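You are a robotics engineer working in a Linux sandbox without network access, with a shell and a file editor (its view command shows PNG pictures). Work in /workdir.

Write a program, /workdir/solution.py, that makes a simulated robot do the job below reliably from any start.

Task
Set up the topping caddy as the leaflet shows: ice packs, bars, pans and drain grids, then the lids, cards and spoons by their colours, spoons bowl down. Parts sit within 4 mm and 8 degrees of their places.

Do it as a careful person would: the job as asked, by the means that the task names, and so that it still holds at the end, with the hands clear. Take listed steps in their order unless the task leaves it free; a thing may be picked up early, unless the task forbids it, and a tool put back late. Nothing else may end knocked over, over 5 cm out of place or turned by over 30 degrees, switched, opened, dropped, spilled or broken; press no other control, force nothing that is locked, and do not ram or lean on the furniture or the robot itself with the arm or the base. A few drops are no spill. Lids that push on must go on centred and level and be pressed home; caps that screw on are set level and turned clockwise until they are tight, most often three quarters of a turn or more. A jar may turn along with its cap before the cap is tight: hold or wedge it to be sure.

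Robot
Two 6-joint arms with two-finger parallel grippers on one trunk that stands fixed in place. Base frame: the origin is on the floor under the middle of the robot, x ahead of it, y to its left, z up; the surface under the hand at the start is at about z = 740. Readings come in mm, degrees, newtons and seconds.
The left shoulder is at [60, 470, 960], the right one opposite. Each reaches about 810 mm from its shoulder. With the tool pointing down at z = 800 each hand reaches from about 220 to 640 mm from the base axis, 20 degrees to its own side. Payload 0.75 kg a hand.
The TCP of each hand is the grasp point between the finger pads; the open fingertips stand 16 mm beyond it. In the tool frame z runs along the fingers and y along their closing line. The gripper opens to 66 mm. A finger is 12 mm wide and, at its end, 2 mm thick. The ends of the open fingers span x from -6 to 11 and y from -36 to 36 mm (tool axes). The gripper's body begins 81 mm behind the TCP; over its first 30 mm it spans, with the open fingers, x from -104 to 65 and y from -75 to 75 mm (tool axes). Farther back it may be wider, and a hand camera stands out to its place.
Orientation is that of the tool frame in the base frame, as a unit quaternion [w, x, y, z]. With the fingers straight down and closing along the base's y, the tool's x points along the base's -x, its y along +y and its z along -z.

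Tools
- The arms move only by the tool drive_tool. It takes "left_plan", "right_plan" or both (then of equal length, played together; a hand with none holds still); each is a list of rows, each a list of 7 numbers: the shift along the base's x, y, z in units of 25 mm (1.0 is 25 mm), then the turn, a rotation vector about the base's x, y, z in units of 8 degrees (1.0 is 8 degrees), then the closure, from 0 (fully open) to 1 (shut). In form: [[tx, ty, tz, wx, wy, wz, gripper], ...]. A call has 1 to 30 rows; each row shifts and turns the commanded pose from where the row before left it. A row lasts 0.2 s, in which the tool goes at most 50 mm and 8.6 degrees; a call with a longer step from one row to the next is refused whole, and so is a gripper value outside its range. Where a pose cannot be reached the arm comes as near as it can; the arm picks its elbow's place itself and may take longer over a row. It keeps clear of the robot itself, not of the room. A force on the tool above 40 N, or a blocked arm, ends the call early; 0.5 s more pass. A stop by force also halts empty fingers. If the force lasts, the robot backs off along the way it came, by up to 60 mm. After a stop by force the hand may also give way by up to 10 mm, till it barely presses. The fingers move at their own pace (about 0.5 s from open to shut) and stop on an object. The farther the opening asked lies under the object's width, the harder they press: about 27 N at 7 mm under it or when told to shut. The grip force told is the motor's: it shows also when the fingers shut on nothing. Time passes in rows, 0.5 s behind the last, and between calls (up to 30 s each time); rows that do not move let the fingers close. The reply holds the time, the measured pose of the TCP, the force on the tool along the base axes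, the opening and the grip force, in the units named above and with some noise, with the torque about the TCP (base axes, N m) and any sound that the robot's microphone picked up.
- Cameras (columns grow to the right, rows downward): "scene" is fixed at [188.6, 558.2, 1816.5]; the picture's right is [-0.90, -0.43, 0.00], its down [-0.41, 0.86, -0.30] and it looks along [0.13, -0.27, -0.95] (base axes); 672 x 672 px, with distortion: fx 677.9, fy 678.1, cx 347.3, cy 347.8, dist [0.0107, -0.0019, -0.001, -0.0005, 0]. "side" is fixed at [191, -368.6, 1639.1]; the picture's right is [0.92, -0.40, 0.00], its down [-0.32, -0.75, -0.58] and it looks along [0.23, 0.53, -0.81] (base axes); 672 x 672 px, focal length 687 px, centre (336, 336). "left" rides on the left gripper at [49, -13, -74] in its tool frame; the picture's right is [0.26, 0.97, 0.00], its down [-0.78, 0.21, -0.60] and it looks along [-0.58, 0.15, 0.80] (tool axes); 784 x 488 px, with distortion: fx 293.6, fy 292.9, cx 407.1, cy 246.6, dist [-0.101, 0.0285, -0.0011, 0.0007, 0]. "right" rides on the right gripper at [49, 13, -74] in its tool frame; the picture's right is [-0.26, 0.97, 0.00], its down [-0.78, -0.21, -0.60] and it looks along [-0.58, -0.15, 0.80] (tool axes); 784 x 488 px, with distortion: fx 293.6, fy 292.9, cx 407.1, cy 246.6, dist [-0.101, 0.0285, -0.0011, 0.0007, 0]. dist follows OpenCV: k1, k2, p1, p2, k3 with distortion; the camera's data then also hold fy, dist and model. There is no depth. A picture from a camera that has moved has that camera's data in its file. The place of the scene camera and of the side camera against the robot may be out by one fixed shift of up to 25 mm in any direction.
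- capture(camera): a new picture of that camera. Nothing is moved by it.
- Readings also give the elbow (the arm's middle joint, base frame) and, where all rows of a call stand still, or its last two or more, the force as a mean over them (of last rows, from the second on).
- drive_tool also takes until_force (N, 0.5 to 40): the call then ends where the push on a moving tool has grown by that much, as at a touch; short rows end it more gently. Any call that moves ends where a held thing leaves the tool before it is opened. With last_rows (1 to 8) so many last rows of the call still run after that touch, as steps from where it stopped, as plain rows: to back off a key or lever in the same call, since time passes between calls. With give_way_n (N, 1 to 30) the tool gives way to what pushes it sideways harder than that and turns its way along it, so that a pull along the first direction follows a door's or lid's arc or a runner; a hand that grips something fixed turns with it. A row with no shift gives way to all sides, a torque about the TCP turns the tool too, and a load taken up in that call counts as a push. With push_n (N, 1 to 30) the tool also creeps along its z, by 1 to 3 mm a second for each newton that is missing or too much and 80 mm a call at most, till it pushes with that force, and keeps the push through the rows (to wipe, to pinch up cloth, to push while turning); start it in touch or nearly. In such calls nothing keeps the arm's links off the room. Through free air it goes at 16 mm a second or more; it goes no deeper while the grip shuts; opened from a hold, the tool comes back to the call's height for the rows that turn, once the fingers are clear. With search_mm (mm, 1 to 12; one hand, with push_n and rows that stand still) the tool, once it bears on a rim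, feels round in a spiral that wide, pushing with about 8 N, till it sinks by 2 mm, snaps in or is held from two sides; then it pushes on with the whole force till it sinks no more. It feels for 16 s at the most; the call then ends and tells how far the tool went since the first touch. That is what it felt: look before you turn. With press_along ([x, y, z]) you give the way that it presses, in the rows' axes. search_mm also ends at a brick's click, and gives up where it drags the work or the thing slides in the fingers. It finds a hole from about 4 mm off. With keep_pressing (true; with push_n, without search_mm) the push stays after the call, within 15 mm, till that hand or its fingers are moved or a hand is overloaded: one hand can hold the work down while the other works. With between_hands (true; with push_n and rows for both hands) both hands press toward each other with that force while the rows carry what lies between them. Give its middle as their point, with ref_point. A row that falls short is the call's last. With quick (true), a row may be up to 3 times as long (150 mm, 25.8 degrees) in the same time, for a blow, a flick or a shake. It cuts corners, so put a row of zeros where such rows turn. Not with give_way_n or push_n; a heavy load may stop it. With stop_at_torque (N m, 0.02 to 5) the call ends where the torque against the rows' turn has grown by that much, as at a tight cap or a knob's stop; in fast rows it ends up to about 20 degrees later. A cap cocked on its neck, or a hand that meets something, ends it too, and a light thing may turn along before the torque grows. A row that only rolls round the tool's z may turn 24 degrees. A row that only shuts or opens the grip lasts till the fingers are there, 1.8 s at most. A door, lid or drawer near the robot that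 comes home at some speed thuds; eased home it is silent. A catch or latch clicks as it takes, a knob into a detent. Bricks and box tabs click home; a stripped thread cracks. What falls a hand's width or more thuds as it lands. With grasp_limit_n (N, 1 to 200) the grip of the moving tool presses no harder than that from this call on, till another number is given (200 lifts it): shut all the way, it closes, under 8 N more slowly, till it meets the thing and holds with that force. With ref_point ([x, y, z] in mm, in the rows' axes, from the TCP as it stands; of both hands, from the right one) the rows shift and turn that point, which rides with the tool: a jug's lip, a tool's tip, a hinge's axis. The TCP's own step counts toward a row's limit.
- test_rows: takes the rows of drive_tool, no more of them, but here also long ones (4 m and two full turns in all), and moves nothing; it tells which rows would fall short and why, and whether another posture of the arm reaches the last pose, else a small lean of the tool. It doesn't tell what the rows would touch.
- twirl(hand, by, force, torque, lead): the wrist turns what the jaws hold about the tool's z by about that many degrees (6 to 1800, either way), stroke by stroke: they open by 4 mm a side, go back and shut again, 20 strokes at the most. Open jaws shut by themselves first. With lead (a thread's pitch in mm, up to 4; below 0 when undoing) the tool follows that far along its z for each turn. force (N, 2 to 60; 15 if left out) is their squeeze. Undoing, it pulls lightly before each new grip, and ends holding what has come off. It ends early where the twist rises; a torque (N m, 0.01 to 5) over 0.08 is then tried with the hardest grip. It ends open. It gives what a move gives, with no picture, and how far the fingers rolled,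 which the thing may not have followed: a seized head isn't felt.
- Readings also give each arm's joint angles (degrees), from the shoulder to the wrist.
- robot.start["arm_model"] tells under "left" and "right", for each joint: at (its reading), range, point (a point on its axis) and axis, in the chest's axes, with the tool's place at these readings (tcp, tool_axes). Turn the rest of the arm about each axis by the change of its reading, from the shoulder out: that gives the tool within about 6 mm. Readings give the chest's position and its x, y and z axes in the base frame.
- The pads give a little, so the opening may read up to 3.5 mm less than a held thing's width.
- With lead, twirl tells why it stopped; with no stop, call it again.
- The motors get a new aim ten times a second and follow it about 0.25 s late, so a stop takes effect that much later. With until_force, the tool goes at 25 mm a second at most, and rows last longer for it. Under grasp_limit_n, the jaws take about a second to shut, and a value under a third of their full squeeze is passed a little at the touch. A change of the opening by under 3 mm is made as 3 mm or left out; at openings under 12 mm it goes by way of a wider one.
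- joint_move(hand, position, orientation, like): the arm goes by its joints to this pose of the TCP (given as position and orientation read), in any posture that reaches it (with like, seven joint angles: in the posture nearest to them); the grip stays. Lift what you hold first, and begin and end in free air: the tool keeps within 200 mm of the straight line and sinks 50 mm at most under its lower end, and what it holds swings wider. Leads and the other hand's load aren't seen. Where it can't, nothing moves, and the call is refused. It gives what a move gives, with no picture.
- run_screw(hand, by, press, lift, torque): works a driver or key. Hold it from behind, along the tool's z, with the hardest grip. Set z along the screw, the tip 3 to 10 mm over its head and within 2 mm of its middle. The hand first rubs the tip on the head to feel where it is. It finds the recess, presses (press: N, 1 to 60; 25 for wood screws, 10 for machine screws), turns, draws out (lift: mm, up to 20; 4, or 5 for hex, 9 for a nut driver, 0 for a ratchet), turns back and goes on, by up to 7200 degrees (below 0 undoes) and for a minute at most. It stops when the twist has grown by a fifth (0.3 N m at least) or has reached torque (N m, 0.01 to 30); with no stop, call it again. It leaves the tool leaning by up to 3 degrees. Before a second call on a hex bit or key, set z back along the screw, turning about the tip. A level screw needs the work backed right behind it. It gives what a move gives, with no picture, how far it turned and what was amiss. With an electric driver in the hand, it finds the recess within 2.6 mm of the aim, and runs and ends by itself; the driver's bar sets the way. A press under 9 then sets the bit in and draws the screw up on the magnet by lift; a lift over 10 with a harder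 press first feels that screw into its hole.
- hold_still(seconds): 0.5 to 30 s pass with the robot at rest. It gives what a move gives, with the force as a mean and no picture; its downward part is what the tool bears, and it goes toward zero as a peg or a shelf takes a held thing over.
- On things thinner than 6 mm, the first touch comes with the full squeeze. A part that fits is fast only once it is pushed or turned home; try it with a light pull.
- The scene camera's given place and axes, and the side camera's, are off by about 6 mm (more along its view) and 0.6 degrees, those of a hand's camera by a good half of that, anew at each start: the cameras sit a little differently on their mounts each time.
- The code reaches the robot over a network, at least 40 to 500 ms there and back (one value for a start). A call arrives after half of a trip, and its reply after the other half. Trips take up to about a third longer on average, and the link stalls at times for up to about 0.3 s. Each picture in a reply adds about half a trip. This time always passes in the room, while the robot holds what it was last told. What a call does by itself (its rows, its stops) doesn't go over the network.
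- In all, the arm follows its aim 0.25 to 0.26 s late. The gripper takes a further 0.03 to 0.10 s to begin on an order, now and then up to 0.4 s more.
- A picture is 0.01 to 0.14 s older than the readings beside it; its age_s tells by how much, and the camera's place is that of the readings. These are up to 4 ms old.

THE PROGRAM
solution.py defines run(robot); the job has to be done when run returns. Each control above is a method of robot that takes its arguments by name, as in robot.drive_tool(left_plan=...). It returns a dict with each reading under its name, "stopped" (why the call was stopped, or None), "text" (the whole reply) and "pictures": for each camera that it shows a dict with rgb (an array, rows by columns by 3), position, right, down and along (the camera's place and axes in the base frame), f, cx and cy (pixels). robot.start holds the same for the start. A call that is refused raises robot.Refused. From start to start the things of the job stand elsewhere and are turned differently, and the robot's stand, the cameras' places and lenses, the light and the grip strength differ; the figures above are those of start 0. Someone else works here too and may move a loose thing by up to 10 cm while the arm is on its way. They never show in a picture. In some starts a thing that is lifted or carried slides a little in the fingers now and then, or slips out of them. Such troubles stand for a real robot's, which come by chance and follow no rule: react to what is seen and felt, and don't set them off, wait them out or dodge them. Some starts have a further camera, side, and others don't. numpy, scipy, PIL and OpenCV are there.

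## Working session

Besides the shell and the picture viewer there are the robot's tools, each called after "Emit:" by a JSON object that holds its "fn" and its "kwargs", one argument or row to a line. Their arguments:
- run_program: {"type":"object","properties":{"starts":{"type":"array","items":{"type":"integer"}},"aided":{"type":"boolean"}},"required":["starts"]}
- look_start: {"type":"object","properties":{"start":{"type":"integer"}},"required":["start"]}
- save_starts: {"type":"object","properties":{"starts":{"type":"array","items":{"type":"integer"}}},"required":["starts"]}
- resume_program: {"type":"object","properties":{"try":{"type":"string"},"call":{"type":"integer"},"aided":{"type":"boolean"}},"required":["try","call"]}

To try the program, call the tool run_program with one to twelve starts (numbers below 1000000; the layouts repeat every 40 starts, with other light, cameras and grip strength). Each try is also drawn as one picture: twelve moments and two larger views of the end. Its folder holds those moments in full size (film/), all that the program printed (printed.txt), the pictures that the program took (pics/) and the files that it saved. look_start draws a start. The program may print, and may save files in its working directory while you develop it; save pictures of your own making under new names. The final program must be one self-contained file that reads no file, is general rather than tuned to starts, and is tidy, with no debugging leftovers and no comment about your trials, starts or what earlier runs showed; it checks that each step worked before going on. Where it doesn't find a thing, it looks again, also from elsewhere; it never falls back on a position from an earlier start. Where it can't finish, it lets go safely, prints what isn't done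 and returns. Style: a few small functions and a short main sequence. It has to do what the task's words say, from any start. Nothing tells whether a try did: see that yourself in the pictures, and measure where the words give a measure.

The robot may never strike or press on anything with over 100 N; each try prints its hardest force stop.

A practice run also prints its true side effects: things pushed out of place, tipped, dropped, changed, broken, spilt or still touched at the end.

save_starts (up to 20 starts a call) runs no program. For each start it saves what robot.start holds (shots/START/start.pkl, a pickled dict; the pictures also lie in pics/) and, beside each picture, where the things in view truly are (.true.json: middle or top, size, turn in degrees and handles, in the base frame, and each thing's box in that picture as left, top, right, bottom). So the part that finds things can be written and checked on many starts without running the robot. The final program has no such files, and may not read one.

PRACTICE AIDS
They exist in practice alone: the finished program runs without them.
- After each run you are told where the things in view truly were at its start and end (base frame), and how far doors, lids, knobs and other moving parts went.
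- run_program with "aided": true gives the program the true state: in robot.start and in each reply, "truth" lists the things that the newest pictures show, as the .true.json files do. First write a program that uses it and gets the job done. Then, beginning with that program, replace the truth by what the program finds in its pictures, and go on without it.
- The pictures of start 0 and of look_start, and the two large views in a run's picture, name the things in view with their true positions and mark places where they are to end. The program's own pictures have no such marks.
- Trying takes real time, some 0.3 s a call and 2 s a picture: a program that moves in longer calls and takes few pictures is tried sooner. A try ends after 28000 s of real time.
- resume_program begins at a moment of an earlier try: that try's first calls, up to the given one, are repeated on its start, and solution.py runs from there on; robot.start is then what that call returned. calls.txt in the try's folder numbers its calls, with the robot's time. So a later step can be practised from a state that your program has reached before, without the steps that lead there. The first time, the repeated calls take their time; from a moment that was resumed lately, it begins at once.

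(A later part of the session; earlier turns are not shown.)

```bash
cd /workdir; cat src/g_find.py src/i_job.py
```

```text
# ---------------------------------------------------------------- finding things

BETWEEN_TRAYS = ((330, 680), (-100, 400))
CADDY_VIEWS = {    # distance, lean, roll and spin
    "left": [(300, 15, 0, 0), (220, 0, 15, -60), (200, -10, -15, -130), (210, 30, -15, 60), (220, 30, 15, 130)],
    "right": [(330, 20, 0, 0), (300, 35, 15, 50), (300, 20, -15, -50), (300, 45, 0, -120)]}
TRAYS_FROM_CADDY = {"left": (0, 305, 0), "right": (0, -310, 0)}    # roughly
LANDMARKS = {"left": {LID: 3, PAN: 3}, "right": {ICE: 2, GRID: 3}}
SMALL_PARTS = {"left": {CARD: 3}, "right": {SPOON: 3, BAR: 2}}
SEEN, SURE = 0.57, 0.7    # shares of a thing's edges that the pictures show
GROUNDS = {BAR: (TRAY_FLOOR + 6, TABLE), SPOON: (TRAY_FLOOR + 4,)}


def around(point, reach):
    return np.array(point[:2])[:, None] + (-reach, reach)


def best_fit(fits):
    return max(fits, key=lambda found: found.support, default=Fit(None))


def spot_caddy(table, view, reach=70):
    """Finds the caddy in a view that may be some degrees off."""
    caddy = table.caddy
    area = BETWEEN_TRAYS if caddy.place is None else around(caddy.place[:3, 3], reach)
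    return best_fit(fit(caddy, [view], guess @ turned(z=turn), (6, 6, 12, 4, 4, 4))
                    for _, guess in search(caddy, [view], area, TABLE, 3) for turn in (0, 180))


def calibrate(table, arms):
    """Looks at the caddy in many postures, to learn its place and the arms' joint errors."""
    sightings = []
    for arm in arms:
        for way in CADDY_VIEWS[arm.side] * 2:
            if sum(sighting.arm is arm for sighting in sightings) == len(CADDY_VIEWS[arm.side]):
                break
            middle = np.mean(BETWEEN_TRAYS, 1) if table.caddy.place is None else table.caddy.place[:2, 3]
            view = look_toward(table, arm, np.r_[middle, TABLE + 35], *way)
            found = spot_caddy(table, view)
            if found.support > 0.72:
                sightings.append(Sighting(arm, view, table.caddy, TABLE, found))
                table.caddy.place = found.place
                solve_errors(arms, sightings)
        park(table, arm)
        if sum(sighting.arm is arm for sighting in sightings) < 2:
            raise Trouble(f"the {arm.side} hand does not find the caddy")
    return sightings


def best_views(views, thing, count=3):
    """The views that show the most of a thing, and from nearest by."""
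    points = carry(thing.place, corners(thing.shape.bounds))

    def worth(view):
        return (view.shows(view.pixels(points)).mean() + 0.1) / np.linalg.norm(view.place[:3, 3] - points.mean(0))
    return sorted(views, key=worth)[-count:]


def is_free(table, thing):
    """Whether no other part is known to be where a thing is thought to be."""
    def heights(thing):
        return np.sort(carry(thing.place, corners(thing.shape.bounds))[:, 2])[[0, -1]]

    def shares_room(other):
        top = TABLE + 9 if other.shape is CADDY else heights(other)[1]
        return min(high, top) > max(low, heights(other)[0]) + 2 and overlap(thing, other) > 0.3

    low, high = heights(thing)
    return not any(shares_room(other) for other in table.placed() if other.shape in (*GRASPS, CADDY))


def find(table, things, views, area):
    """Searches an area for like things, and places as many of them as it is sure of."""
    shape, colour, found = things[0].shape, things[0].colour, []
    spread = (3, 4, 6, 8, 4, 3) if shape is BAR else (3, 3, 3, 3, 3, 3)
    for ground in GROUNDS.get(shape, [TRAY_FLOOR]):
        guesses = [Thing(shape, colour, guess) for _, guess in search(things[0], views, area, ground, 30)]
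        guesses = [thing for thing in guesses if is_free(table, thing)][:len(things) + (6 if shape is BAR else 3)]
        found += [fit(thing, best_views(views, thing), thing.place, spread, table.placed()) for thing in guesses]
    waiting = list(things)
    for result in sorted(found, key=lambda result: -result.evidence):
        if waiting and result.support > 0.55 and is_free(table, Thing(shape, colour, result.place)):
            waiting.pop().place = result.place


def find_stock(table, stock, views, area):
    """Adds the parts of some kinds to the table, found or not."""
    added = []
    for shape, count in stock.items():
        colours = {ICE: ["blue"], LID: LANES, CARD: LANES, SPOON: LANES}.get(shape, [None])
        for colour in colours:
            things = [Thing(shape, colour) for _ in range(count // len(colours))]
            table.things += things
            find(table, things, views, area)
            added += things
    return [thing for thing in added if thing.place is not None]


def find_tray(table, views, area):
    tray = Thing(TRAY)
    for _, guess in search(tray, views, area, TABLE, 1):
        tray.place = levelled(fit(tray, views, guess, (3, 3, 1, 0.3, 0.3, 2), table.placed()).place, TABLE)
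        table.things.append(tray)


def add_fittings(table):
    """Adds the holders that the cards stand in and the rails that the spoons lie on."""
    trays = table.of_kind(TRAY)
    for thing in table.placed():
        if thing.shape is CARD:
            table.things.append(Thing(HOLDER, place=levelled(thing.place, TRAY_FLOOR)))
    spoons = [thing.place[:3, 3] for thing in table.placed() if thing.shape is SPOON]
    if spoons and trays:
        places = [tray.place @ turned(z=turn) for tray in trays for turn in (0, 180)]
        place = min(places, key=lambda place: np.linalg.norm(carry(place, (75, 87, 0)) - np.median(spoons, 0)))
        table.things.append(Thing(RAILS, place=place))


def look_over(table, arm, middle, size=1.0):
    """Takes pictures of a part of the table, at most as large as a tray."""
    spots = ((-115, -1), (0, -1), (100, -1), (100, 1), (0, 1), (-115, 1))
    return [look_toward(table, arm, middle + size * np.array([x, 60 * side, 0]), 225, 5, -12 * side, (20 if x else -20) * side)
            for x, side in spots]


def take_stock(table, arms, arm, views, sightings):
    """Finds an arm's tray and parts. The large parts also tell more about the joint errors."""
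    area = around(table.caddy.place[:3, 3] + TRAYS_FROM_CADDY[arm.side], 210)
    for thing in find_stock(table, LANDMARKS[arm.side], views, area):
        for view in best_views(views, thing):
            found = fit(thing, [view], thing.place, (3, 3, 3, 1, 1, 1), table.placed(thing))
            if found.support > 0.65:
                sightings.append(Sighting(arm, view, thing, TRAY_FLOOR, found))
    solve_errors(arms, sightings)
    views = [view.seen_from(arm.tool(view.joints) @ arm.mount) for view in views]
    find_tray(table, views, area)
    find_stock(table, SMALL_PARTS[arm.side], views, area)


def survey(table, arms):
    """Finds the caddy, the trays and all the parts."""
    sightings = calibrate(table, arms)
    for arm in arms:
        views = look_over(table, arm, table.caddy.place[:3, 3] + TRAYS_FROM_CADDY[arm.side])
        park(table, arm)
        take_stock(table, arms, arm, views, sightings)
    add_fittings(table)


# ---------------------------------------------------------------- looking closely

def middle_of(thing):
    return thing.place @ pose(thing.shape.bounds.mean(0))


def doubt(table, thing, views):
    """How unsure of a thing's pose some views would leave us."""
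    gains = np.vstack([edge_gains(view, *visible_edges(thing.shape, thing.place, view, table.placed(thing)),
                                  middle_of(thing), thing) for view in views])
    variances = np.diag(np.linalg.inv(gains.T @ gains / 10 + np.diag([0.05] * 6 + [BLOOM ** -2])))
    return variances[:3].sum() + 0.3 * variances[3:6].sum()


def best_viewpoint(table, arm, thing, other_eyes):
    """The posture whose view of a thing adds most to the views from other camera poses."""
    blank, like = arm.view(arm.lens), other_eyes[-1] @ invert(arm.mount) if other_eyes else arm.tool()

    def price(joints, cost):
        views = [blank.seen_from(eye) for eye in (*other_eyes, arm.tool(joints) @ arm.mount)]
        repeats = sum(np.linalg.norm((eye - views[-1].place)[:3, 3]) < 40 for eye in other_eyes)
        return np.log(doubt(table, thing, views)) + 0.15 * cost + repeats

    options = list(zip(*viewpoints(table, arm, middle_of(thing)[:3, 3], 170, like)))[:40]
    return min(options, key=lambda option: price(*option))[0]


def look_again(table, arm, thing, views):
    return look_from(table, arm, best_viewpoint(table, arm, thing, [view.place for view in views]))


def refit(table, thing, views):
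    """Fits a thing about its place, and moves it by much only if the views clearly say so."""
    near, *others = (fit(thing, views, thing.place, spread, table.placed(thing), middle_of(thing)) for spread in
                     ((2, 2, 1.2, 1.5, 1.5, 2.5), (6, 6, 7, 11, 11, 8), (2, 14, 2, 2, 2, 2.5)))
    far = best_fit(others)
    return far if far.support > near.support + 0.08 and (far.support > 0.65 or near.support < SEEN) else near


def measure(table, arm, thing, views):
    """Places a thing by some views, with more views while in doubt. What is not seen is lost."""
    found = refit(table, thing, views)
    for _ in range(2):
        if found.support < SURE:
            views = [*views, look_again(table, arm, thing, views)]
            found = refit(table, thing, views)
    thing.near, thing.place = middle_of(thing)[:3, 3], found.place if found.support > SEEN else None
    if thing.place is None:
        raise Trouble(f"the {thing} is not where it was")


def sight_caddy(table, arm, view):
    """Corrects the caddy's place to where a view has it; tells whether it is seen there."""
    others = table.placed(table.caddy)
    if arm.load:
        others.append(Thing(arm.load.shape, place=arm.tool() @ arm.load.place))
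    found = fit(table.caddy, [view], levelled(table.caddy.place, TABLE), (2.5, 2.5, 1, 0.3, 0.3, 1), others)
    if found.support > 0.5:
        table.move_caddy(found.place)
    return found.support > 0.5


def seek_caddy(table, arm):
    """Looks for the caddy from farther away."""
    for way in CADDY_VIEWS[arm.side]:
        view = look_toward(table, arm, carry(table.caddy.place, (0, 0, 35)), 320, *way[1:])
        found = spot_caddy(table, view, 130)
        if found.support > 0.5:
            return table.move_caddy(levelled(found.place, TABLE))
    raise Trouble("the caddy is not to be found")


def inspect(table, arm, thing):
    """Measures how a thing sits in the caddy: from where the camera is, and from another side."""
    views = []
    for _ in range(2):
        view, before = look_again(table, arm, thing, views) if views else arm.look(), table.caddy.place
        sight_caddy(table, arm, view)
        views = [old.seen_from(table.caddy.place @ invert(before) @ old.place) for old in views] + [view]
    measure(table, arm, thing, views)
    return views


def nearest_arm(arms, point):
    return min(arms, key=lambda arm: np.linalg.norm(arm.shoulder - point))


def clear_way(table, arms, working):
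    for arm in arms:
        if arm is not working:
            park(table, arm)


# ---------------------------------------------------------------- seeking what has fallen or been moved

WORD = level_grid(((-20, 21), (25, 33)), 0, 1)[..., (0, 2, 1)]    # where a card is lettered


def unexplained(table, view, lost):
    """The same picture, less the edges of other things that could be taken for a lost one."""
    rest = view.seen_from(view.place)
    rest.clear = view.clear.copy()
    for thing in table.placed(lost):
        if lost.colour in (None, thing.colour) and thing.shape is not HOLDER:
            _, pixels, normals = visible_edges(thing.shape, thing.place, view, table.placed(thing, lost))
            along = normals[:, ::-1] * (5, -5)
            cv2.polylines(rest.clear, np.int32(np.stack([pixels - along, pixels + along], 1).round()), False, 0, 3)
    return rest


def gap_below(table, thing, place):
    """How far a thing would be from resting on another; less than zero where it reaches into one."""
    points = carry(place, np.vstack([outline_points(corners(block), 8) for block in thing.shape.blocks]))
    gaps = [points[:, 2].min() - TABLE]
    for other in table.placed(thing):
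        local = carry(invert(other.place), points)
        gaps += [np.maximum(low - local, local - high).max(1).min() for low, high in other.shape.blocks]
    return min(gaps)


def likeliest(table, thing, views, places, spread):
    """Fits a lost thing about some places. The best fits come first, and each only once."""
    def merit(found):
        unrest = max(abs(gap_below(table, thing, found.place) - 1) - 4, 0)
        return np.sqrt(found.count) * (found.support - 0.45 - 0.02 * unrest + 0.02 * found.place[2, 2])

    middle, fits = pose(thing.shape.bounds.mean(0)), []
    for found in sorted((fit(thing, views, place, spread, table.placed(thing), place @ middle) for place in places), key=merit)[::-1]:
        points = carry(found.place, corners(thing.shape.bounds))
        if all(cdist(points, carry(better.place, corners(thing.shape.bounds))).min(1).max() > 3
               or better.place[2, 2] * found.place[2, 2] < 0 and len(thing.shape.rolls) == 1 for better in fits):
            fits.append(found)
    return fits


def right_way_up(shape, place, views):
    """Of the poses with the same outline, the upright one, or the one that fits a card's word."""
    def merit(place):
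        if shape is CARD and abs(place[2, 2]) < 0.8:
            return sum(sample(view.rgb, view.pixels(carry(place, WORD))).std((0, 1)).sum() for view in views)
        return place[2, 2]

    middle = pose(shape.bounds.mean(0))
    return max((place @ middle @ turned(y=roll) @ invert(middle) for roll in shape.rolls), key=merit)


def seek_about(table, arm, thing, spot, size):
    """Searches about a spot for a thing that may lie anyhow, and checks from close by what it finds."""
    area = around(spot, 100 + 80 * size)
    highest = min(heights_at(table.relief(), level_grid(area, 0, 4)).max(), TABLE + 90)
    views = [unexplained(table, view, thing) for view in look_over(table, arm, np.r_[spot[:2], highest - 15], size)]
    places = [place for _, place in search_anyhow(thing, views, area, highest)[:60]]
    fits = likeliest(table, thing, views, places, (4, 4, 4, 7, 7, 5))[:12]
    for _ in range(2):
        fits = likeliest(table, thing, views, [found.place for found in fits], (3, 8, 3, 4, 6, 3))
        if fits[0].support < 0.5 or fits[0].count < 60:
            break
        thing.place, close = fits[0].place, []
        for _ in range(2):
            close.append(unexplained(table, look_again(table, arm, thing, close), thing))
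        found = likeliest(table, thing, close, [found.place for found in fits], (3, 5, 3, 4, 6, 3))[0]
        thing.place = None
        if found.support > SEEN and found.count > 60 and abs(gap_below(table, thing, found.place)) < 9:
            return right_way_up(thing.shape, found.place, close)
        views = views + close


def seek(table, arms, thing):
    """Looks for a lost thing: about where it was, and then over both trays and the caddy."""
    spots = [table.caddy.place[:3, 3] + step for step in (*TRAYS_FROM_CADDY.values(), 0)]
    last = spots[thing.shape in (*LANDMARKS["right"], *SMALL_PARTS["right"])] if thing.near is None else thing.near
    spots.sort(key=lambda spot: np.linalg.norm(spot - last))
    for arm in arms:
        if arm.tool()[2, 3] < TABLE + 190:
            arm.slide(raised(arm.tool(), TABLE + 200 - arm.tool()[2, 3]))
    for spot, size in [(last, 0.4), (last, 1), *((spot, 1) for spot in spots)]:
        arm = nearest_arm(arms, spot)
        clear_way(table, arms, arm)
        thing.place = seek_about(table, arm, thing, spot, size)
        if thing.place is not None:
            return
    raise DeadEnd(f"the {thing} is not to be found")


# ---------------------------------------------------------------- the job

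def is_filled(table, slot, slack=0.0):
    """Whether a slot's thing sits in it. A pan must sit truer, as its lid will follow it."""
    if slot.thing is None or slot.thing.place is None:
        return False
    error, points = slot.error(table), corners(slot.shape.bounds)
    aside = np.linalg.norm((middle_of(slot.thing)[:3, 3] - carry(slot.place(table), points.mean(0)))[:2])
    high = carry(slot.thing.place, points)[:, 2].max() - carry(slot.place(table), points)[:, 2].max()
    if slot.shape is SPOON:    # it always rests on the rim, but it may also have sunk to one side
        return aside < 4 + slack and high < 5 and abs(error[5]) < 4.5 + slack and abs(error[4]) < 45
    return aside < min((1.9 if slot.shape is PAN else 3.1) + slack, 3.9) and abs(high) < 4 and np.linalg.norm(error[3:]) < 7.5


def choose_thing(table, slot, slots):
    """The like part, not yet used, that lies nearest to the caddy."""
    used = [other.thing for other in slots]
    spare = [thing for thing in table.of_kind(slot.shape, slot.colour) if thing not in used]
    return min(spare, key=lambda thing: np.inf if thing.place is None else
               np.linalg.norm(thing.place[:3, 3] - table.caddy.place[:3, 3]))


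def make_way(table, arms, slot, holder):
    """Does something about a thing that no plan brings to its slot."""
    if holder:
        set_down(table, holder)
    elif not table.drawn and ways_to_take(table, arms, slot.thing):
        draw_caddy_near(table, arms, slot)
    else:
        nudge(table, arms, slot.thing)


def advance(table, arms, slot):
    """Takes the next step toward filling a slot."""
    thing, holder = slot.thing, next((arm for arm in arms if arm.load), None)
    if holder:
        offer = plan(table, arms, slot, [Offer(0, holder, Grasp(invert(holder.load.place), holder.load.width))])
    elif thing.place is not None:
        offer = plan(table, arms, slot, ways_to_take(table, arms, thing))
    else:
        return seek(table, arms, thing)
    is_stretch = slot.shape is CARD and offer.step == "seat" and offer.cost > 6 and not holder and not table.drawn
    if np.isinf(offer.cost) or is_stretch:
        return make_way(table, arms, slot, holder)
    clear_way(table, arms, offer.arm)
    if not holder:
        pick(table, thing, offer)
    elif offer.step == "seat":
        seat(table, slot, offer)
    elif offer.step == "hand over":
        hand_over(table, offer)
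    else:
        put_down(table, offer)


def check(table, arms, slot):
    """Measures how a slot's thing sits, with the hand that is nearest to it."""
    arm = min(arms, key=lambda arm: np.linalg.norm((arm.tool() - slot.place(table))[:3, 3]))
    clear_way(table, arms, arm)
    views, slot.checked = inspect(table, arm, slot.thing), True
    if slot.shape is GRID:    # it may have shifted its pan
        found = refit(table, slot.pan.thing, views)
        slot.pan.thing.place = found.place if found.support > SEEN else slot.pan.thing.place


def fill(table, arms, slot):
    """Works at a slot until its thing has been seen to sit in it."""
    for _ in range(30):
        is_in = is_filled(table, slot, 0.3 * slot.thing.setbacks)
        if is_in and slot.checked:
            return
        try:
            (check if is_in else advance)(table, arms, slot)
        except Trouble as trouble:
            print(trouble)
            slot.thing.setbacks += 1
    raise DeadEnd(f"the {slot.thing} does not get into its place")


def set_up(table, arms, slots):
    for arm in arms:
        park(table, arm)
        find_mount(arm)
    survey(table, arms)
    for slot in slots:
        slot.thing = choose_thing(table, slot, slots)
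        fill(table, arms, slot)
    for slot in slots:
        if slot.shape in (LID, CARD, SPOON):    # these are in the open, and may have been knocked since
            slot.checked = False
            fill(table, arms, slot)


def finish(table, arms, slots):
    """Leaves the hands empty and clear, and says what is not done."""
    for arm, step in itertools.product(arms, (set_down, park)):
        try:
            if arm.load or step is park:
                step(table, arm)
        except Trouble as trouble:
            print(trouble)
    undone = [Thing(slot.shape, slot.colour) for slot in slots if not (slot.checked and is_filled(table, slot, 2))]
    print("not in place: " + ", ".join(map(str, undone)) if undone else "the caddy is set up")


def run(robot):
    table, arms, slots = Table(), [Arm(robot, "left"), Arm(robot, "right")], all_slots()
    try:
        set_up(table, arms, slots)
    except (Trouble, DeadEnd) as trouble:
        print(trouble)
    finish(table, arms, slots)
```

```bash
cd /workdir; cat src/c_vision.py
```

```text
# ---------------------------------------------------------------- pictures

CHANNELS = {"red": [0], "green": [1], "blue": [2], "yellow": [0, 1]}
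RANDOM = np.random.default_rng(0)
BLOOM = 0.3    # by how many mm a thing may look larger or smaller than it is


def camera_pose(data):
    return pose(data["position"], squared_up([data["right"], data["down"], data["along"]]))


def tint(rgb, colour):
    """How strongly each pixel has a colour, whatever its brightness."""
    high = rgb[..., CHANNELS[colour]].min(-1)
    low = np.delete(rgb, CHANNELS[colour], -1).max(-1)
    if colour == "red":    # a dull yellow is not a red
        low = low + np.maximum(rgb[..., 1] - rgb[..., 2], 0) / 2
    return (high - low) / (high + low + 20) - (0.1 if colour == "yellow" else 0)


def slopes(image):
    return [cv2.Sobel(image, -1, *order, scale=1 / 8) for order in ((1, 0), (0, 1))]


def edge_tensor(rgb):
    """Products xx, xy and yy of the brightness slopes, relative to the local brightness."""
    light = cv2.GaussianBlur(rgb, (0, 0), 4) + 30
    x, y = (slope / light for slope in slopes(cv2.GaussianBlur(rgb, (0, 0), 0.8)))
    return np.dstack([(x * x).mean(2), (x * y).mean(2), (y * y).mean(2)])


def sample(image, pixels, how=cv2.INTER_LINEAR):
    return cv2.remap(image, pixels.astype(np.float32), None, how, borderMode=cv2.BORDER_REPLICATE)


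class View:
    """A picture, the pose of its camera and the pixels that the fingers leave clear."""

    def __init__(self, data, place, fingers=(), joints=None):
        self.data, self.place, self.joints = data, place, joints
        self.rgb = np.ascontiguousarray(data["rgb"][..., :3])
        self.clear = np.zeros(self.rgb.shape[:2], np.uint8)
        self.clear[3:-3, 3:-3] = 1
        self.layers = {}
        if len(fingers):
            self.clear &= ~self.covered(fingers)

    def seen_from(self, place):
        """The same picture, with its camera's pose given in another frame."""
        view = object.__new__(View)
        view.__dict__.update(self.__dict__, place=place)
        return view

    def covered(self, pieces):
        """The pixels behind convex pieces that are given in the camera's axes."""
        mask = np.zeros_like(self.clear)
        for piece in pieces:
            pairs = np.array(list(itertools.combinations(piece, 2)))
            share = np.linspace(0, 1, 12)[:, None, None]
            points = (pairs[:, 0] * share + pairs[:, 1] * (1 - share)).reshape(-1, 3)
            points = points[points[:, 2] > 3]
            hull = cv2.convexHull((points[:, :2] / points[:, 2:]).astype(np.float32))[:, 0]
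            rim = np.vstack([np.linspace(a, b, 20) for a, b in zip(hull, np.roll(hull, -1, 0))])
            cv2.fillPoly(mask, [self.project(np.c_[rim, np.ones(len(rim))]).astype(np.int32)], 1)
        return cv2.dilate(mask, np.ones((9, 9), np.uint8))

    def project(self, points):
        """Pixels of points that are given in the camera's axes."""
        depth = np.maximum(points[..., 2], 1e-3)
        x, y = points[..., 0] / depth, points[..., 1] / depth
        k1, k2, p1, p2, k3 = self.data.get("dist", np.zeros(5))
        r = np.minimum(x * x + y * y, 3.5)
        scale = 1 + r * (k1 + r * (k2 + r * k3))
        u = x * scale + 2 * p1 * x * y + p2 * (r + 2 * x * x)
        v = y * scale + 2 * p2 * x * y + p1 * (r + 2 * y * y)
        u, v = self.data["f"] * u, self.data.get("fy", self.data["f"]) * v
        return np.clip(np.stack([u + self.data["cx"], v + self.data["cy"]], -1), -9000, 9000)

    def pixels(self, points):
        return self.project(carry(invert(self.place), points))

    def shows(self, pixels):
        height, width = self.clear.shape
        spot = np.clip(np.rint(pixels), 0, (width - 1, height - 1)).astype(int)
        return self.clear[spot[..., 1], spot[..., 0]] > 0

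    def layer(self, colour):
        """The slopes of a colour, or without one the edge tensor, and their noise level."""
        if colour not in self.layers:
            self.layers.clear()
            if colour:
                layer = np.dstack(slopes(cv2.GaussianBlur(tint(np.float32(self.rgb), colour), (0, 0), 0.9)))
                self.layers[colour] = layer, 0.015
            else:
                layer = edge_tensor(np.float32(self.rgb))
                noise = np.sqrt(np.median((layer[..., 0] + layer[..., 2])[self.clear > 0]))
                self.layers[colour] = layer, 1.6 * noise + 0.002
        return self.layers[colour]

    def edges_near(self, pixels, normals, reach, colour):
        """Where edges cross the normals through some pixels: their distances and weights."""
        layer, noise = self.layer(colour)
        steps = np.arange(-reach - 1, reach + 1.1, 1.0 if reach > 8 else 0.5)
        x, y = normals[:, :1], normals[:, 1:]
        track = pixels[:, None] + steps[:, None] * normals[:, None]
        aside = 1.5 * np.hstack([-y, x])[:, None]
        values = sum(sample(layer, track + k * aside, cv2.INTER_CUBIC) for k in (-1, 0, 1)) / 3
        if colour:
            across = -(values[..., 0] * x + values[..., 1] * y)
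            whole = np.hypot(values[..., 0], values[..., 1])
        else:
            across = values[..., 0] * x * x + 2 * values[..., 1] * x * y + values[..., 2] * y * y
            across, whole = np.sqrt(abs(across)), np.sqrt(abs(values[..., 0] + values[..., 2]))
        before, here, after = across[:, :-2], across[:, 1:-1], across[:, 2:]
        peak = (here > before) & (here >= after) & (here > noise) & (here > 0.9 * whole[:, 1:-1])
        weight = peak * self.shows(track[:, 1:-1]) * here / (abs(here) + 2 * noise)
        nudge = 0.5 * (before - after) / np.minimum(before - 2 * here + after, -1e-9)
        where = steps[1:-1] + np.clip(nudge, -0.5, 0.5) * (steps[1] - steps[0])
        best = np.argsort(-weight, 1)[:, :2 + int(reach // 5)]
        return np.take_along_axis(where, best, 1), np.take_along_axis(weight, best, 1)


# ---------------------------------------------------------------- fitting a shape to pictures

def hidden(points, eye, blocks, margin):
    """Whether boxes, grown by a margin, stand between points and the eye."""
    rays = (eye - points)[:, None] + 1e-9
    a = (blocks[:, 0] - margin - points[:, None]) / rays
    b = (blocks[:, 1] + margin - points[:, None]) / rays
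    enter, leave = np.minimum(a, b).max(2), np.maximum(a, b).min(2)
    return ((enter < leave) & (leave > 1e-3) & (enter < 1)).any(1)


def outline(hulls, in_camera):
    """Samples of the outline of convex pieces, running clockwise in the picture."""
    def flat(points):
        points = carry(in_camera, points)
        return points[:, :2] / np.maximum(points[:, 2:], 1)

    rims = [hull[cv2.convexHull(flat(hull).astype(np.float32), returnPoints=False)[:, 0]]
            for hull in hulls]
    samples = []
    for rim in rims:
        ends = np.roll(rim, -1, 0)
        run = np.r_[0, np.cumsum(np.linalg.norm(flat(ends) - flat(rim), axis=1))]
        spots = np.linspace(0, run[-1], int(np.clip(run[-1] * 80, 40, 160)), endpoint=False)
        side = np.searchsorted(run, spots, "right") - 1
        share = (spots - run[side]) / (run[side + 1] - run[side])
        edge = np.hstack([rim[side] + share[:, None] * (ends - rim)[side], unit(ends - rim)[side]])
        for other in (flat(other) for other in rims if other is not rim):
            along, to = np.roll(other, -1, 0) - other, flat(edge[:, :3])[:, None] - other
            edge = edge[(along[:, 0] * to[..., 1] < along[:, 1] * to[..., 0]).any(1)]
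        samples.append(edge)
    return np.vstack(samples)


def facing_edges(shape, in_camera):
    """The samples of a shape's edges that a camera sees."""
    if shape.hulls:
        return outline(shape.hulls, in_camera)
    return shape.edges[~hidden(shape.edges[:, :3], invert(in_camera)[:3, 3], shape.blocks, -0.4)]


def visible_edges(shape, place, view, others):
    """The points of a shape's edges that a view should show, with their pixels and normals."""
    eye, edges = view.place[:3, 3], facing_edges(shape, invert(view.place) @ place)
    points = carry(place, edges[:, :3])
    pixels = view.pixels(points)
    along = view.pixels(carry(place, edges[:, :3] + 0.1 * edges[:, 3:])) - pixels
    keep = view.shows(pixels) & (carry(invert(view.place), points)[:, 2] > 20)
    keep &= np.linalg.norm(along, axis=1) > (0 if shape.hulls else 0.03)
    for other in others:
        back = invert(other.place)
        local, local_eye = carry(back, points), carry(back, eye)
        near = np.flatnonzero(keep & hidden(local, local_eye, other.shape.bounds[None], 1))
        keep[near] = ~hidden(local[near], local_eye, other.shape.blocks, 0.5)
    along = unit(along[keep])
    return points[keep], pixels[keep], np.c_[along[:, 1], -along[:, 0]]


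def edge_gains(view, points, pixels, normals, frame, body):
    """How far edge points move along their normals as a body shifts, turns in a frame, or swells."""
    pull = np.stack([((view.pixels(points + 0.05 * axis) - pixels) * normals).sum(1) / 0.05 for axis in np.eye(3)], 1)
    bounds, local = body.shape.bounds, carry(invert(body.place), points)
    swell = (pull @ body.place[:3, :3]) * (2 * local - bounds.sum(0)) / (bounds[1] - bounds[0])
    pull = pull @ frame[:3, :3]
    return np.c_[pull, np.radians(np.cross(carry(invert(frame), points), pull)), swell.sum(1)]


@dataclass
class Fit:
    place: np.ndarray
    support: float = 0.0            # the share of the expected edges that the pictures show
    count: int = 0                  # how many edge points were expected
    certainty: np.ndarray = None    # the pose's information matrix, from the pictures alone

    @property
    def evidence(self):
        return self.count * (self.support - 0.45)


def snap(twists, gains, where, weight, spread, blurs):
    """Draws each of many pose guesses onto the edges near it; gives the best and its certainty."""
    pairs = (gains[:, :, None] * gains[:, None]).reshape(len(gains), -1)
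    for blur in blurs:
        miss = where - (twists @ gains.T)[..., None]
        near = weight / (1 + (miss / blur) ** 2) ** 2
        total = near.sum(2) + 1e-9
        trust = total / (total + 0.3) / (2 * max(blur, 1) ** 2)
        goal = (near * where).sum(2) / total
        certainty = (trust @ pairs).reshape(-1, len(spread), len(spread))
        twists = np.linalg.solve(certainty + np.diag(spread ** -2), ((trust * goal) @ gains)[..., None])[..., 0]
    best = np.argmax(near.max(2).sum(1) - 0.01 * len(gains) * ((twists / spread) ** 2).sum(1))
    return twists[best], certainty[best]


def fit(thing, views, guess, spread, others=(), frame=None):
    """Fits a thing to views. Its guessed pose may be off by spread, along and about a frame."""
    frame = guess if frame is None else frame
    spread, twist = np.r_[spread, BLOOM], np.zeros(7)
    result = Fit(guess)
    for share, tries in ((1.0, 120), (0.35, 40), (0.05, 1), (0.0, 1)):
        seen = [(view, *visible_edges(thing.shape, result.place, view, others)) for view in views]
        seen = [entry for entry in seen if len(entry[1])]
        if sum(len(entry[1]) for entry in seen) < 12:
            return Fit(guess)
        gains = np.vstack([edge_gains(*entry, frame, Thing(thing.shape, place=result.place)) for entry in seen])
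        blur = share * np.percentile(np.linalg.norm(gains * spread, axis=1), 80)
        reach = np.clip(np.ceil(2.5 * blur), 4, 45)
        where, weight = map(np.vstack, zip(*(view.edges_near(pixels, normals, reach, thing.colour)
                                             for view, _, pixels, normals in seen)))
        where += (gains[:, :6] @ twist[:6])[:, None]
        some = slice(None, None, 1 + len(gains) // 300 if tries > 1 else 1)
        twists = twist + share * spread * RANDOM.normal(size=(tries, 7)) * (np.arange(tries) > 0)[:, None]
        blurs = np.geomspace(np.clip(blur / 2, 1.2, 6), 1, 7)
        twist, certainty = snap(twists, gains[some], where[some], weight[some], spread, blurs)
        found = ((abs(where - (gains @ twist)[:, None]) < 1.3) & (weight > 0)).any(1)
        place = from_twist(to_twist(frame @ from_twist(twist[:6]) @ invert(frame) @ guess))
        result = Fit(place, found.mean(), len(found), certainty[:6, :6])
    return result


# ---------------------------------------------------------------- searching the table

CELL = 2


def level_grid(area, height, step):
    (x0, x1), (y0, y1) = area
    x, y = np.meshgrid(np.arange(x0, x1, step), np.arange(y0, y1, step))
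    return np.dstack([x, y, np.full(x.shape, height)])


def level_pixels(view, area, height, step):
    """The pixels of a level grid of points, and how steeply the view shows each."""
    points = level_grid(np.array(area) + (0, 8 * step), height, 8 * step)
    coarse = np.dstack([view.pixels(points), unit(view.place[:3, 3] - points)[..., 2]])
    fine = cv2.warpAffine(np.float32(coarse), 8 * np.eye(2, 3), [int(side // step) for side in np.ptp(area, 1)])
    return fine[..., :2], fine[..., 2] * sample(view.clear, fine[..., :2], cv2.INTER_NEAREST)


def top_view(views, area, height, colour):
    """What the views show on a level plane: a colour's share, or edges as doubled directions."""
    total = count = 0
    for view in views:
        pixels, steepness = level_pixels(view, area, height, CELL if colour else CELL / 2)
        rgb, weight = sample(np.float32(view.rgb), pixels), steepness[..., None] ** 4
        if colour:
            value = np.clip(tint(rgb, colour) / 0.1 - 0.8, 0, 1)[..., None]
        else:
            xx, xy, yy = cv2.split(edge_tensor(rgb))
            strength = np.sqrt(xx + yy) + 1e-6
            crest = np.maximum(strength - cv2.GaussianBlur(strength, (0, 0), 2.5), 0)
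            value = np.dstack([xx - yy, 2 * xy]) * (crest / (crest + view.layer(None)[1]) / strength ** 2)[..., None]
        total, count = total + value * weight, count + weight
    result = np.float32(total / (count + 0.02))
    return result if colour else result[::2, ::2]


def search(thing, views, area, ground, most):
    """The likeliest poses of a thing that lies flat in an area of the table."""
    marks, margin = thing.shape.marks, int(np.linalg.norm(thing.shape.marks[:, :2], axis=1).max() / CELL) + 2
    wide = np.array(area) + np.array([-margin, margin]) * CELL
    levels = {z: top_view(views, wide, ground + z, thing.colour) for z in np.unique(marks[:, 2])}
    rows, columns = np.array(next(iter(levels.values())).shape[:2]) - 2 * margin
    best, best_yaw = np.full((rows, columns), -1, np.float32), np.zeros((rows, columns))
    for yaw in np.arange(0, 360 / len(thing.shape.turns), min(6, 110 / margin)):
        spots = margin + np.rint(carry(turned(z=yaw), marks[:, :3])[:, :2] / CELL).astype(int)
        score, layers = np.zeros((rows, columns), np.float32), {}
        for (column, row), mark in zip(spots, marks):
            key = mark[2], round(mark[3], 3) if thing.colour else round(np.degrees(np.arctan2(mark[4], mark[3])) % 180)
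            if key not in layers:
                if thing.colour:
                    layers[key] = levels[key[0]][..., 0] * key[1]
                else:
                    double = np.radians(2 * (key[1] + yaw))
                    layer = levels[key[0]] @ -np.float32([np.cos(double), np.sin(double)])
                    layers[key] = cv2.dilate(layer, np.ones((2, 2), np.uint8)) / len(marks)
            score += layers[key][row:row + rows, column:column + columns]
        best_yaw[score > best], best = yaw, np.maximum(best, score)
    peaks = np.argwhere((best == cv2.dilate(best, np.ones((9, 9), np.uint8))) & (best > 0.1))
    peaks = sorted(map(tuple, peaks), key=lambda peak: -best[peak])[:most]
    return [(best[row, column], pose((area[0][0] + CELL * column, area[1][0] + CELL * row, ground),
                                     (0, 0, best_yaw[row, column]))) for row, column in peaks]


# ---------------------------------------------------------------- searching for a thing that lies anyhow

VOXEL = 4


def directions(steps):
    """Unit vectors all round: through a grid on the faces of a cube."""
    grid = np.array(list(itertools.product(range(-steps, steps + 1), repeat=3)))
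    return unit(grid[abs(grid).max(1) == steps])


EDGE_WAYS = directions(2)[:49]


def edge_planes(view, colour):
    """The rows and columns of a view's edges, and the normals of the planes through them and the eye."""
    layer, noise = view.layer(colour)
    if colour:
        strength, angle = np.hypot(layer[..., 0], layer[..., 1]), np.arctan2(layer[..., 1], layer[..., 0])
    else:
        xx, xy, yy = cv2.split(layer)
        strength, angle = np.sqrt(xx + yy), np.arctan2(2 * xy, xx - yy) / 2
    is_edge = (strength > 1.3 * noise) & (strength > 1.2 * cv2.GaussianBlur(strength, (0, 0), 2.5))
    rows, columns = np.nonzero(cv2.morphologyEx(is_edge * view.clear, cv2.MORPH_OPEN, np.ones((2, 2))))
    x, y = np.cos(angle[rows, columns]), np.sin(angle[rows, columns])
    z = (x * (view.data["cx"] - columns) + y * (view.data["cy"] - rows)) / view.data["f"]
    return rows, columns, unit(np.c_[x, y, z]) @ view.place[:3, :3].T


def edge_volumes(views, area, heights, colour):
    """For each way that an edge may run: in what percentage of the views one passes each voxel."""
    grids = [[np.vstack(part) for part in zip(*(level_pixels(view, area, z, VOXEL) for z in heights))] for view in views]
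    shown = sum(steepness > 0 for _, steepness in grids)
    planes, volumes = [edge_planes(view, colour) for view in views], []
    for way in EDGE_WAYS:
        total = 0
        for view, (rows, columns, normals), (pixels, _) in zip(views, planes, grids):
            blank, along = np.ones_like(view.clear), abs(normals @ way) < 0.27
            blank[rows[along], columns[along]] = 0
            total += sample(np.maximum(1 - cv2.distanceTransform(blank, cv2.DIST_L2, 3) / 7, 0), pixels)
        volumes.append(np.uint8(100 * total / np.clip(shown + 1, 3, len(views))).reshape(len(heights), -1, shown.shape[1]))
    return volumes


def lying(shape, up):
    """A shape with one of its directions turned up, its middle over the origin and its foot on it."""
    axis = np.cross(up, UP) + (1e-6, 0, 0)
    place = pose(turn=unit(axis) * np.degrees(np.arccos(up[2]))) @ pose(-shape.bounds.mean(0))
    return raised(place, -min(carry(place, corners(block))[:, 2].min() for block in shape.blocks))


def search_anyhow(thing, views, area, highest):
    """For each way up that a thing may lie, its likeliest pose in an area; the best come first."""
    shape, found = thing.shape, []
    margin, floors = int(np.linalg.norm(np.ptp(shape.bounds, 0)) / 2 / VOXEL) + 1, int((highest - TABLE) / VOXEL) + 1
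    wide = np.array(area) + np.array([-margin, margin]) * VOXEL
    volumes = edge_volumes(views, wide, TABLE + VOXEL * np.arange(floors + 2 * margin), thing.colour)
    rows, columns = np.array(volumes[0].shape[1:]) - 2 * margin
    eyes = [turned(z=yaw) @ turned(y=155) @ pose((0, 0, -250)) for yaw in (0, 90, 180, 270)]
    for up in (up for up in directions(3) if up[1] >= 0 or 180 not in shape.turns):
        place, options = lying(shape, up), []
        marks = np.vstack([facing_edges(shape, invert(eye) @ place) for eye in eyes])
        marks = marks[np.linspace(0, len(marks) - 1, 70).astype(int)]
        for turn in (turned(z=yaw) @ place for yaw in range(0, 360, 10)):
            spots = np.rint(carry(turn, marks[:, :3]) / VOXEL).astype(int) + (margin, margin, 0)
            score = np.zeros((floors, rows, columns), np.uint16)
            for (x, y, z), way in zip(np.maximum(spots, 0), abs(marks[:, 3:] @ turn[:3, :3].T @ EDGE_WAYS.T).argmax(1)):
                score += volumes[way][z:z + floors, y:y + rows, x:x + columns]
            spot = VOXEL * np.array(np.unravel_index(score.argmax(), score.shape)[::-1]) + (area[0][0], area[1][0], TABLE)
            options.append((int(score.max()), pose(spot) @ turn))
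        found += sorted(options, key=lambda option: -option[0])[:3]
    return sorted(found, key=lambda option: -option[0])
```

```bash
cd /workdir; cat dev/x_spoon.py dev/x_drop.py dev/x_log.py dev/x_lim.py dev/x_guard.py; ls runs | tail -10
```

```text
def set_up(table,arms,slots):
    """experiment: only spoons, seated several times in different ways"""
    for arm in arms: park(table,arm); find_mount(arm)
    survey(table,arms)
    ways=[(1.2,3),(3,-0.5),(0,0),(2.2,-5)]; k=int(RANDOM.integers(4)+table.caddy.place[0,3])
    for slot in slots[-3:-1]:
        slot.thing=choose_thing(table,slot,slots)
        for n in range(4):
            w=ways[(k+n)%4]; _say('DROP way',w); _S['slot']=slot
            slot.goals=lambda table,slot=slot,w=w:[Goal(slot.place(table)@invert(slot.seat)@spoon_seat(*w),slot.depth)]
            slot.checked=True
            for _ in range(10):
                try: advance(table,arms,slot)
                except Trouble as t: print(t); slot.thing.setbacks+=1
                if not slot.checked: break
            try: check(table,arms,slot)
            except Trouble as t: print(t)
import os as _os
_RNG=np.random.default_rng(_os.getpid()); _DROPPED=set(); _hover=hover
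def hover(table,arm,goal):
    """experiment: lets some loads fall on the way"""
    th=arm.load.thing
    if th not in _DROPPED:
        _DROPPED.add(th)
        if _RNG.random()<globals().get('DROPS',{}).get(th.shape.name,0.4):
            rows=arm.paced(route(table,arm,arm.nearest_joints(tool_over(arm,goal,goal.depth+HOVER))),35); k=max(2,int(len(rows)*_RNG.uniform(.25,1)))
            load,arm.load=arm.load,None
            arm.drive([arm.command(q) for q in rows[:k]],[arm.opening]*(k-2)+[min(load.width+25,66)]*2); arm.load=load
            _say('DROP',str(th),carry(arm.tool()@load.place,th.shape.bounds.mean(0)))
            raise Trouble(f'the {arm.lose()} was let fall')
    return _hover(table,arm,goal)
import pickle as _pk, time as _t, builtins as _b
np.set_printoptions(suppress=True,linewidth=200,precision=1)
_LOG=open('log.txt','w',buffering=1); _FITS=[]; _TRUTH={}; _S=dict(pic=0,t0=_t.time(),depth=0,time=0,table=None,arms=None,calls=0)
def _say(*a): _b.print('%4.0f %4.0f c%d'%(_t.time()-_S['t0'],_S['time'],_S['calls']),'  '*_S['depth'],*a,file=_LOG)
def print(*a,**k):
    if str(a[0])[:7] in('GIVE UP','CRASH','not in ','the cad') or k: _b.print(*a,**k)
    if not k: _say('PRINT',*a)
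def _wrap(name,show=lambda *a,**k:'',after=None):
    f=globals()[name]
    def g(*a,**k):
        _say(name,show(*a,**k)); _S['depth']+=1
        try: r=f(*a,**k)
        finally: _S['depth']-=1
        if after: _say(' ->',after(r,*a,**k))
        return r
    globals()[name]=g
_look=Arm.look
def _lk(s):
    class P:
        def capture(_,**k):
            r=robot.capture(**k); _S['truth']=r.get('truth'); return r
    robot=s.robot; s.robot=P()
    try: v=_look(s)
    finally: s.robot=robot
    _TRUTH[_S['calls']+1]=_S['truth']; v.data['call']=_S['calls']+1
    _S['pic']+=1; _S['calls']+=1; v.data['n']=_S['pic']; v.data['side']=s.side; v.data['gap']=s.gap; v.data['mount']=s.mount; v.data['joints']=s.joints; v.data['base']=v.place
    return v
Arm.look=_lk
_fit=fit
def fit(thing,views,guess,spread,others=(),frame=None):
    r=_fit(thing,views,guess,spread,others,frame); fr=guess if frame is None else frame
    _FITS.append(dict(shape=thing.shape.name,colour=thing.colour,views=[({k:x for k,x in v.data.items() if k!='rgb'},v.place) for v in views],guess=guess,spread=spread,frame=frame,
        others=[(o.shape.name,o.colour,o.place) for o in others],place=r.place,support=r.support,count=r.count,who=_sys._getframe(1).f_code.co_name))
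    if _FITS[-1]['who']=='<genexpr>': _FITS[-1]['who']=_sys._getframe(2).f_code.co_name
    if _FITS[-1]['who'] not in('find','best_fit','likeliest'): _say('fit#%d'%(len(_FITS)-1),thing,'pic',[v.data.get('call') for v in views],'sup %.2f n %d'%(r.support,r.count),to_twist(invert(fr)@r.place@invert(guess)@fr))
    return r
_read=Arm.read
def _rd(s,reply):
    _read(s,reply); _S['time']=reply['time_s']; _S['reply']=reply; _S['calls']+='arm_model' not in reply
    t=reply.get('text','')
    if any(w in t for w in('sound','heard','short','reach','thud','click','left the')): _say('TEXT',' '.join(l for l in t.splitlines() if any(w in l for w in('sound','heard','short','reach','thud','click','left the')))[:300])
Arm.read=_rd
_drive=Arm.drive; _MOVES=[]
def _dr(s,aims,openings,**k):
    q0=s.joints.copy()
    try: _drive(s,aims,openings,**k)
    finally: _MOVES.append(dict(side=s.side,q0=q0,c=s.inverse(np.array(aims[:len(openings)])),q=s.joints.copy(),call=_S['calls'],held=s.load and s.load.shape.name,raw=_S['reply'][s.side+'_joint angles']))
Arm.drive=_dr
_play=Arm.play
def _fo(s,rows,**k):
    a=s.tool(); goal=s.tool(rows[-1]); who=_sys._getframe(1).f_code.co_name
    try: _play(s,rows,**k)
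    finally:
        b=s.tool(); _say(s.side[0].upper(),who,goal[:3,3],'d %.0f'%np.linalg.norm(goal[:3,3]-a[:3,3]),'miss',b[:3,3]-goal[:3,3],to_twist(b@invert(goal))[3:],'q',s.joints.round().astype(int),'gap %.1f'%s.gap,'F',np.round(_S['reply'][s.side+'_contact_force']).astype(int))
Arm.play=_fo
_go=Arm.go_on
def _g2(s,tool,step,point,*a,**k):
    try: _go(s,tool,step,point,*a,**k)
    finally: _say(s.side[0].upper(),'go_on %.0f'%np.linalg.norm(step),'miss',-s.miss(pose(step*np.ones(3))@tool,point),step_between(tool,s.tool())[3:],'q',s.joints.round(1),'F',np.round(_S['reply'][s.side+'_contact_force']).astype(int))
Arm.go_on=_g2
_KEY={'ice pack':'ice','bar':'pan bar','pan':'topping pan','drain grid':'grid','lid':'lid','card':'card','spoon':'spoon','caddy':'caddy'}
def _true(slot,table):
    """true offset of the nearest like thing from the slot, in the caddy's axes"""
    tr=_S.get('truth') or []; c=[t for t in tr if 'caddy' in t['name']]
    if c: _S['cad']=c[0]
    c=_S.get('cad'); ts=[t for t in tr if _KEY[slot.shape.name] in t['name']]
    if not c or not ts: return None
    yaw=min((c['yaw']+k for k in(0,180,-180,360,-360)),key=lambda y:abs(y-yaw_of(table.caddy.place)))
    C=pose((*c['centre'][:2],740),(0,0,yaw))@pose((0,7,0)); want=carry(pose((slot.lane,0,0))@slot.seat,slot.shape.bounds.mean(0))
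    t=min(ts,key=lambda t:np.linalg.norm(carry(invert(C),t['centre'])-want)); e=carry(invert(C),t['centre'])-want
    return (e,'yaw',(t['yaw']-yaw+90)%180-90,'tilt',t['tilt']) if np.linalg.norm(e)<90 else None
_grip=Arm.grip
def _gr(s,o):
    a=s.tool(); _grip(s,o); _say(s.side[0].upper(),'grip',o,'gap',s.gap,'force',_S['reply'][s.side+'_finger_force'],'moved',offset(a,s.tool()))
Arm.grip=_gr
def _keep(table,arms,*a): _S['table'],_S['arms']=table,arms; return ''
_wrap('spot_caddy',after=lambda r,*a,**k:'%.2f'%r.support)
_wrap('survey',_keep,after=lambda r,t,a:str([(x.error,to_twist(x.flange)) for x in a])+'\n'+'\n'.join('      %s %s'%(x,None if x.place is None else to_twist(x.place)) for x in t.things))
_wrap('plan',after=lambda r,*a:('PLAN',r.step,r.arm and r.arm.side,round(r.cost,1),r.goal and to_twist(r.goal.place),'hold',r.grasp and to_twist(r.grasp.held)))
for _n in('pick','seat','put_down','hand_over','seek','let_go','close_on','inspect','seek_caddy','nudge','draw_caddy_near','set_down'): _wrap(_n)
_wrap('likeliest',after=lambda r,t,th,*a:('LIKELY',str(th),[('%.2f/%d gap %.0f'%(f.support,f.count,gap_below(t,th,f.place)),carry(f.place,th.shape.bounds.mean(0)).round(),f.place[2,:3].round(1)) for f in r[:2]]))
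_wrap('seek_about',after=lambda r,t,a,th,*x:('SOUGHT',str(th),None if r is None else (carry(r,th.shape.bounds.mean(0)).round(),r[2,:3].round(2)),'true',sorted([(t['centre'],t['yaw'],t['tilt']) for t in _S.get('truth') or [] if _KEY[th.shape.name] in t['name']],key=lambda t:np.linalg.norm(np.array(t[0])-(x[0] if r is None else r[:3,3])))[:1]))
_wrap('lower',after=lambda r,table,arm,goal,*a:('LOWER',str(arm.load),r,round(height_over(arm,goal),1),'true',_true(_S['slot'],_S['table'])))
_fill=fill
def fill(table,arms,slot):
    _S['slot']=slot; _say('FILL',str(slot.thing),slot.lane)
    try: _fill(table,arms,slot); _say('DONE',str(slot.thing),slot.error(table),'true',_true(slot,table))
    except DeadEnd as t:
        if not globals().get('LOOSE',1): raise
        print('GIVE UP',t)
        for a in arms:
            if a.load: a.grip(FULL_GAP); a.lose()
_inspect=inspect
def inspect(table,*a):
    r=_inspect(table,*a); _say('SEEN',str(_S['slot'].thing),_S['slot'].error(table),'true',_true(_S['slot'],table)); return r
import sys as _sys
_run=run
def run(robot):
    try: _run(robot)
    except Exception:
        import traceback; _say(traceback.format_exc()); print('CRASH',traceback.format_exc().splitlines()[-1])
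    finally:
        _pk.dump((_FITS,_TRUTH),open('fits.pkl','wb')); _pk.dump(_MOVES,open('moves.pkl','wb'))

LIMIT=2500; SPOONS=[(416,248),(507,225),(551,168)]
import signal as _signal, faulthandler as _fh, time as _time, sys as _sys
cv2.setNumThreads(1)
class _Guard:
    """watchdog: ends the try if it computes too long between calls or runs too long"""
    def __init__(s,robot,total):
        s._r=robot; s._end=_time.time()+total; s.Refused=robot.Refused; s.start=robot.start; s.n=0; s.busy=0.0
        def boom(*a): raise KeyboardInterrupt('watchdog')
        try: _signal.signal(_signal.SIGALRM,boom); s._sig=True
        except ValueError: s._sig=False
        s._arm()
    def _arm(s):
        if s._sig: _signal.alarm(240)
        _fh.dump_traceback_later(300,exit=True,file=_sys.__stderr__)
    def off(s):
        if s._sig: _signal.alarm(0)
        _fh.cancel_dump_traceback_later()
    def __getattr__(s,name):
        f=getattr(s._r,name)
        def call(**k):
            if _time.time()>s._end: raise KeyboardInterrupt('total time')
            s._arm(); s.n+=1; t=_time.time(); r=f(**k); s.busy+=_time.time()-t; s._arm(); return r
        return call
_inner=run
def run(robot):
    g=_Guard(robot,globals().get('LIMIT',2400)); t=_time.time()
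    try: _inner(g)
    except KeyboardInterrupt:
        import traceback; print('CRASH','watchdog',[f.name for f in traceback.extract_tb(_sys.exc_info()[2])][3:9])
    finally:
        g.off(); print('calls',g.n,'real %.0f s, in robot %.0f s, cpu %.0f s'%(_time.time()-t,g.busy,_time.process_time()),'rss',__import__('resource').getrusage(0).ru_maxrss//1024,flush=True)
024_start8
024_start9
025_start0
025_start1
025_start19
025_start2
025_start5
025_start6
025_start7
025_start8
```

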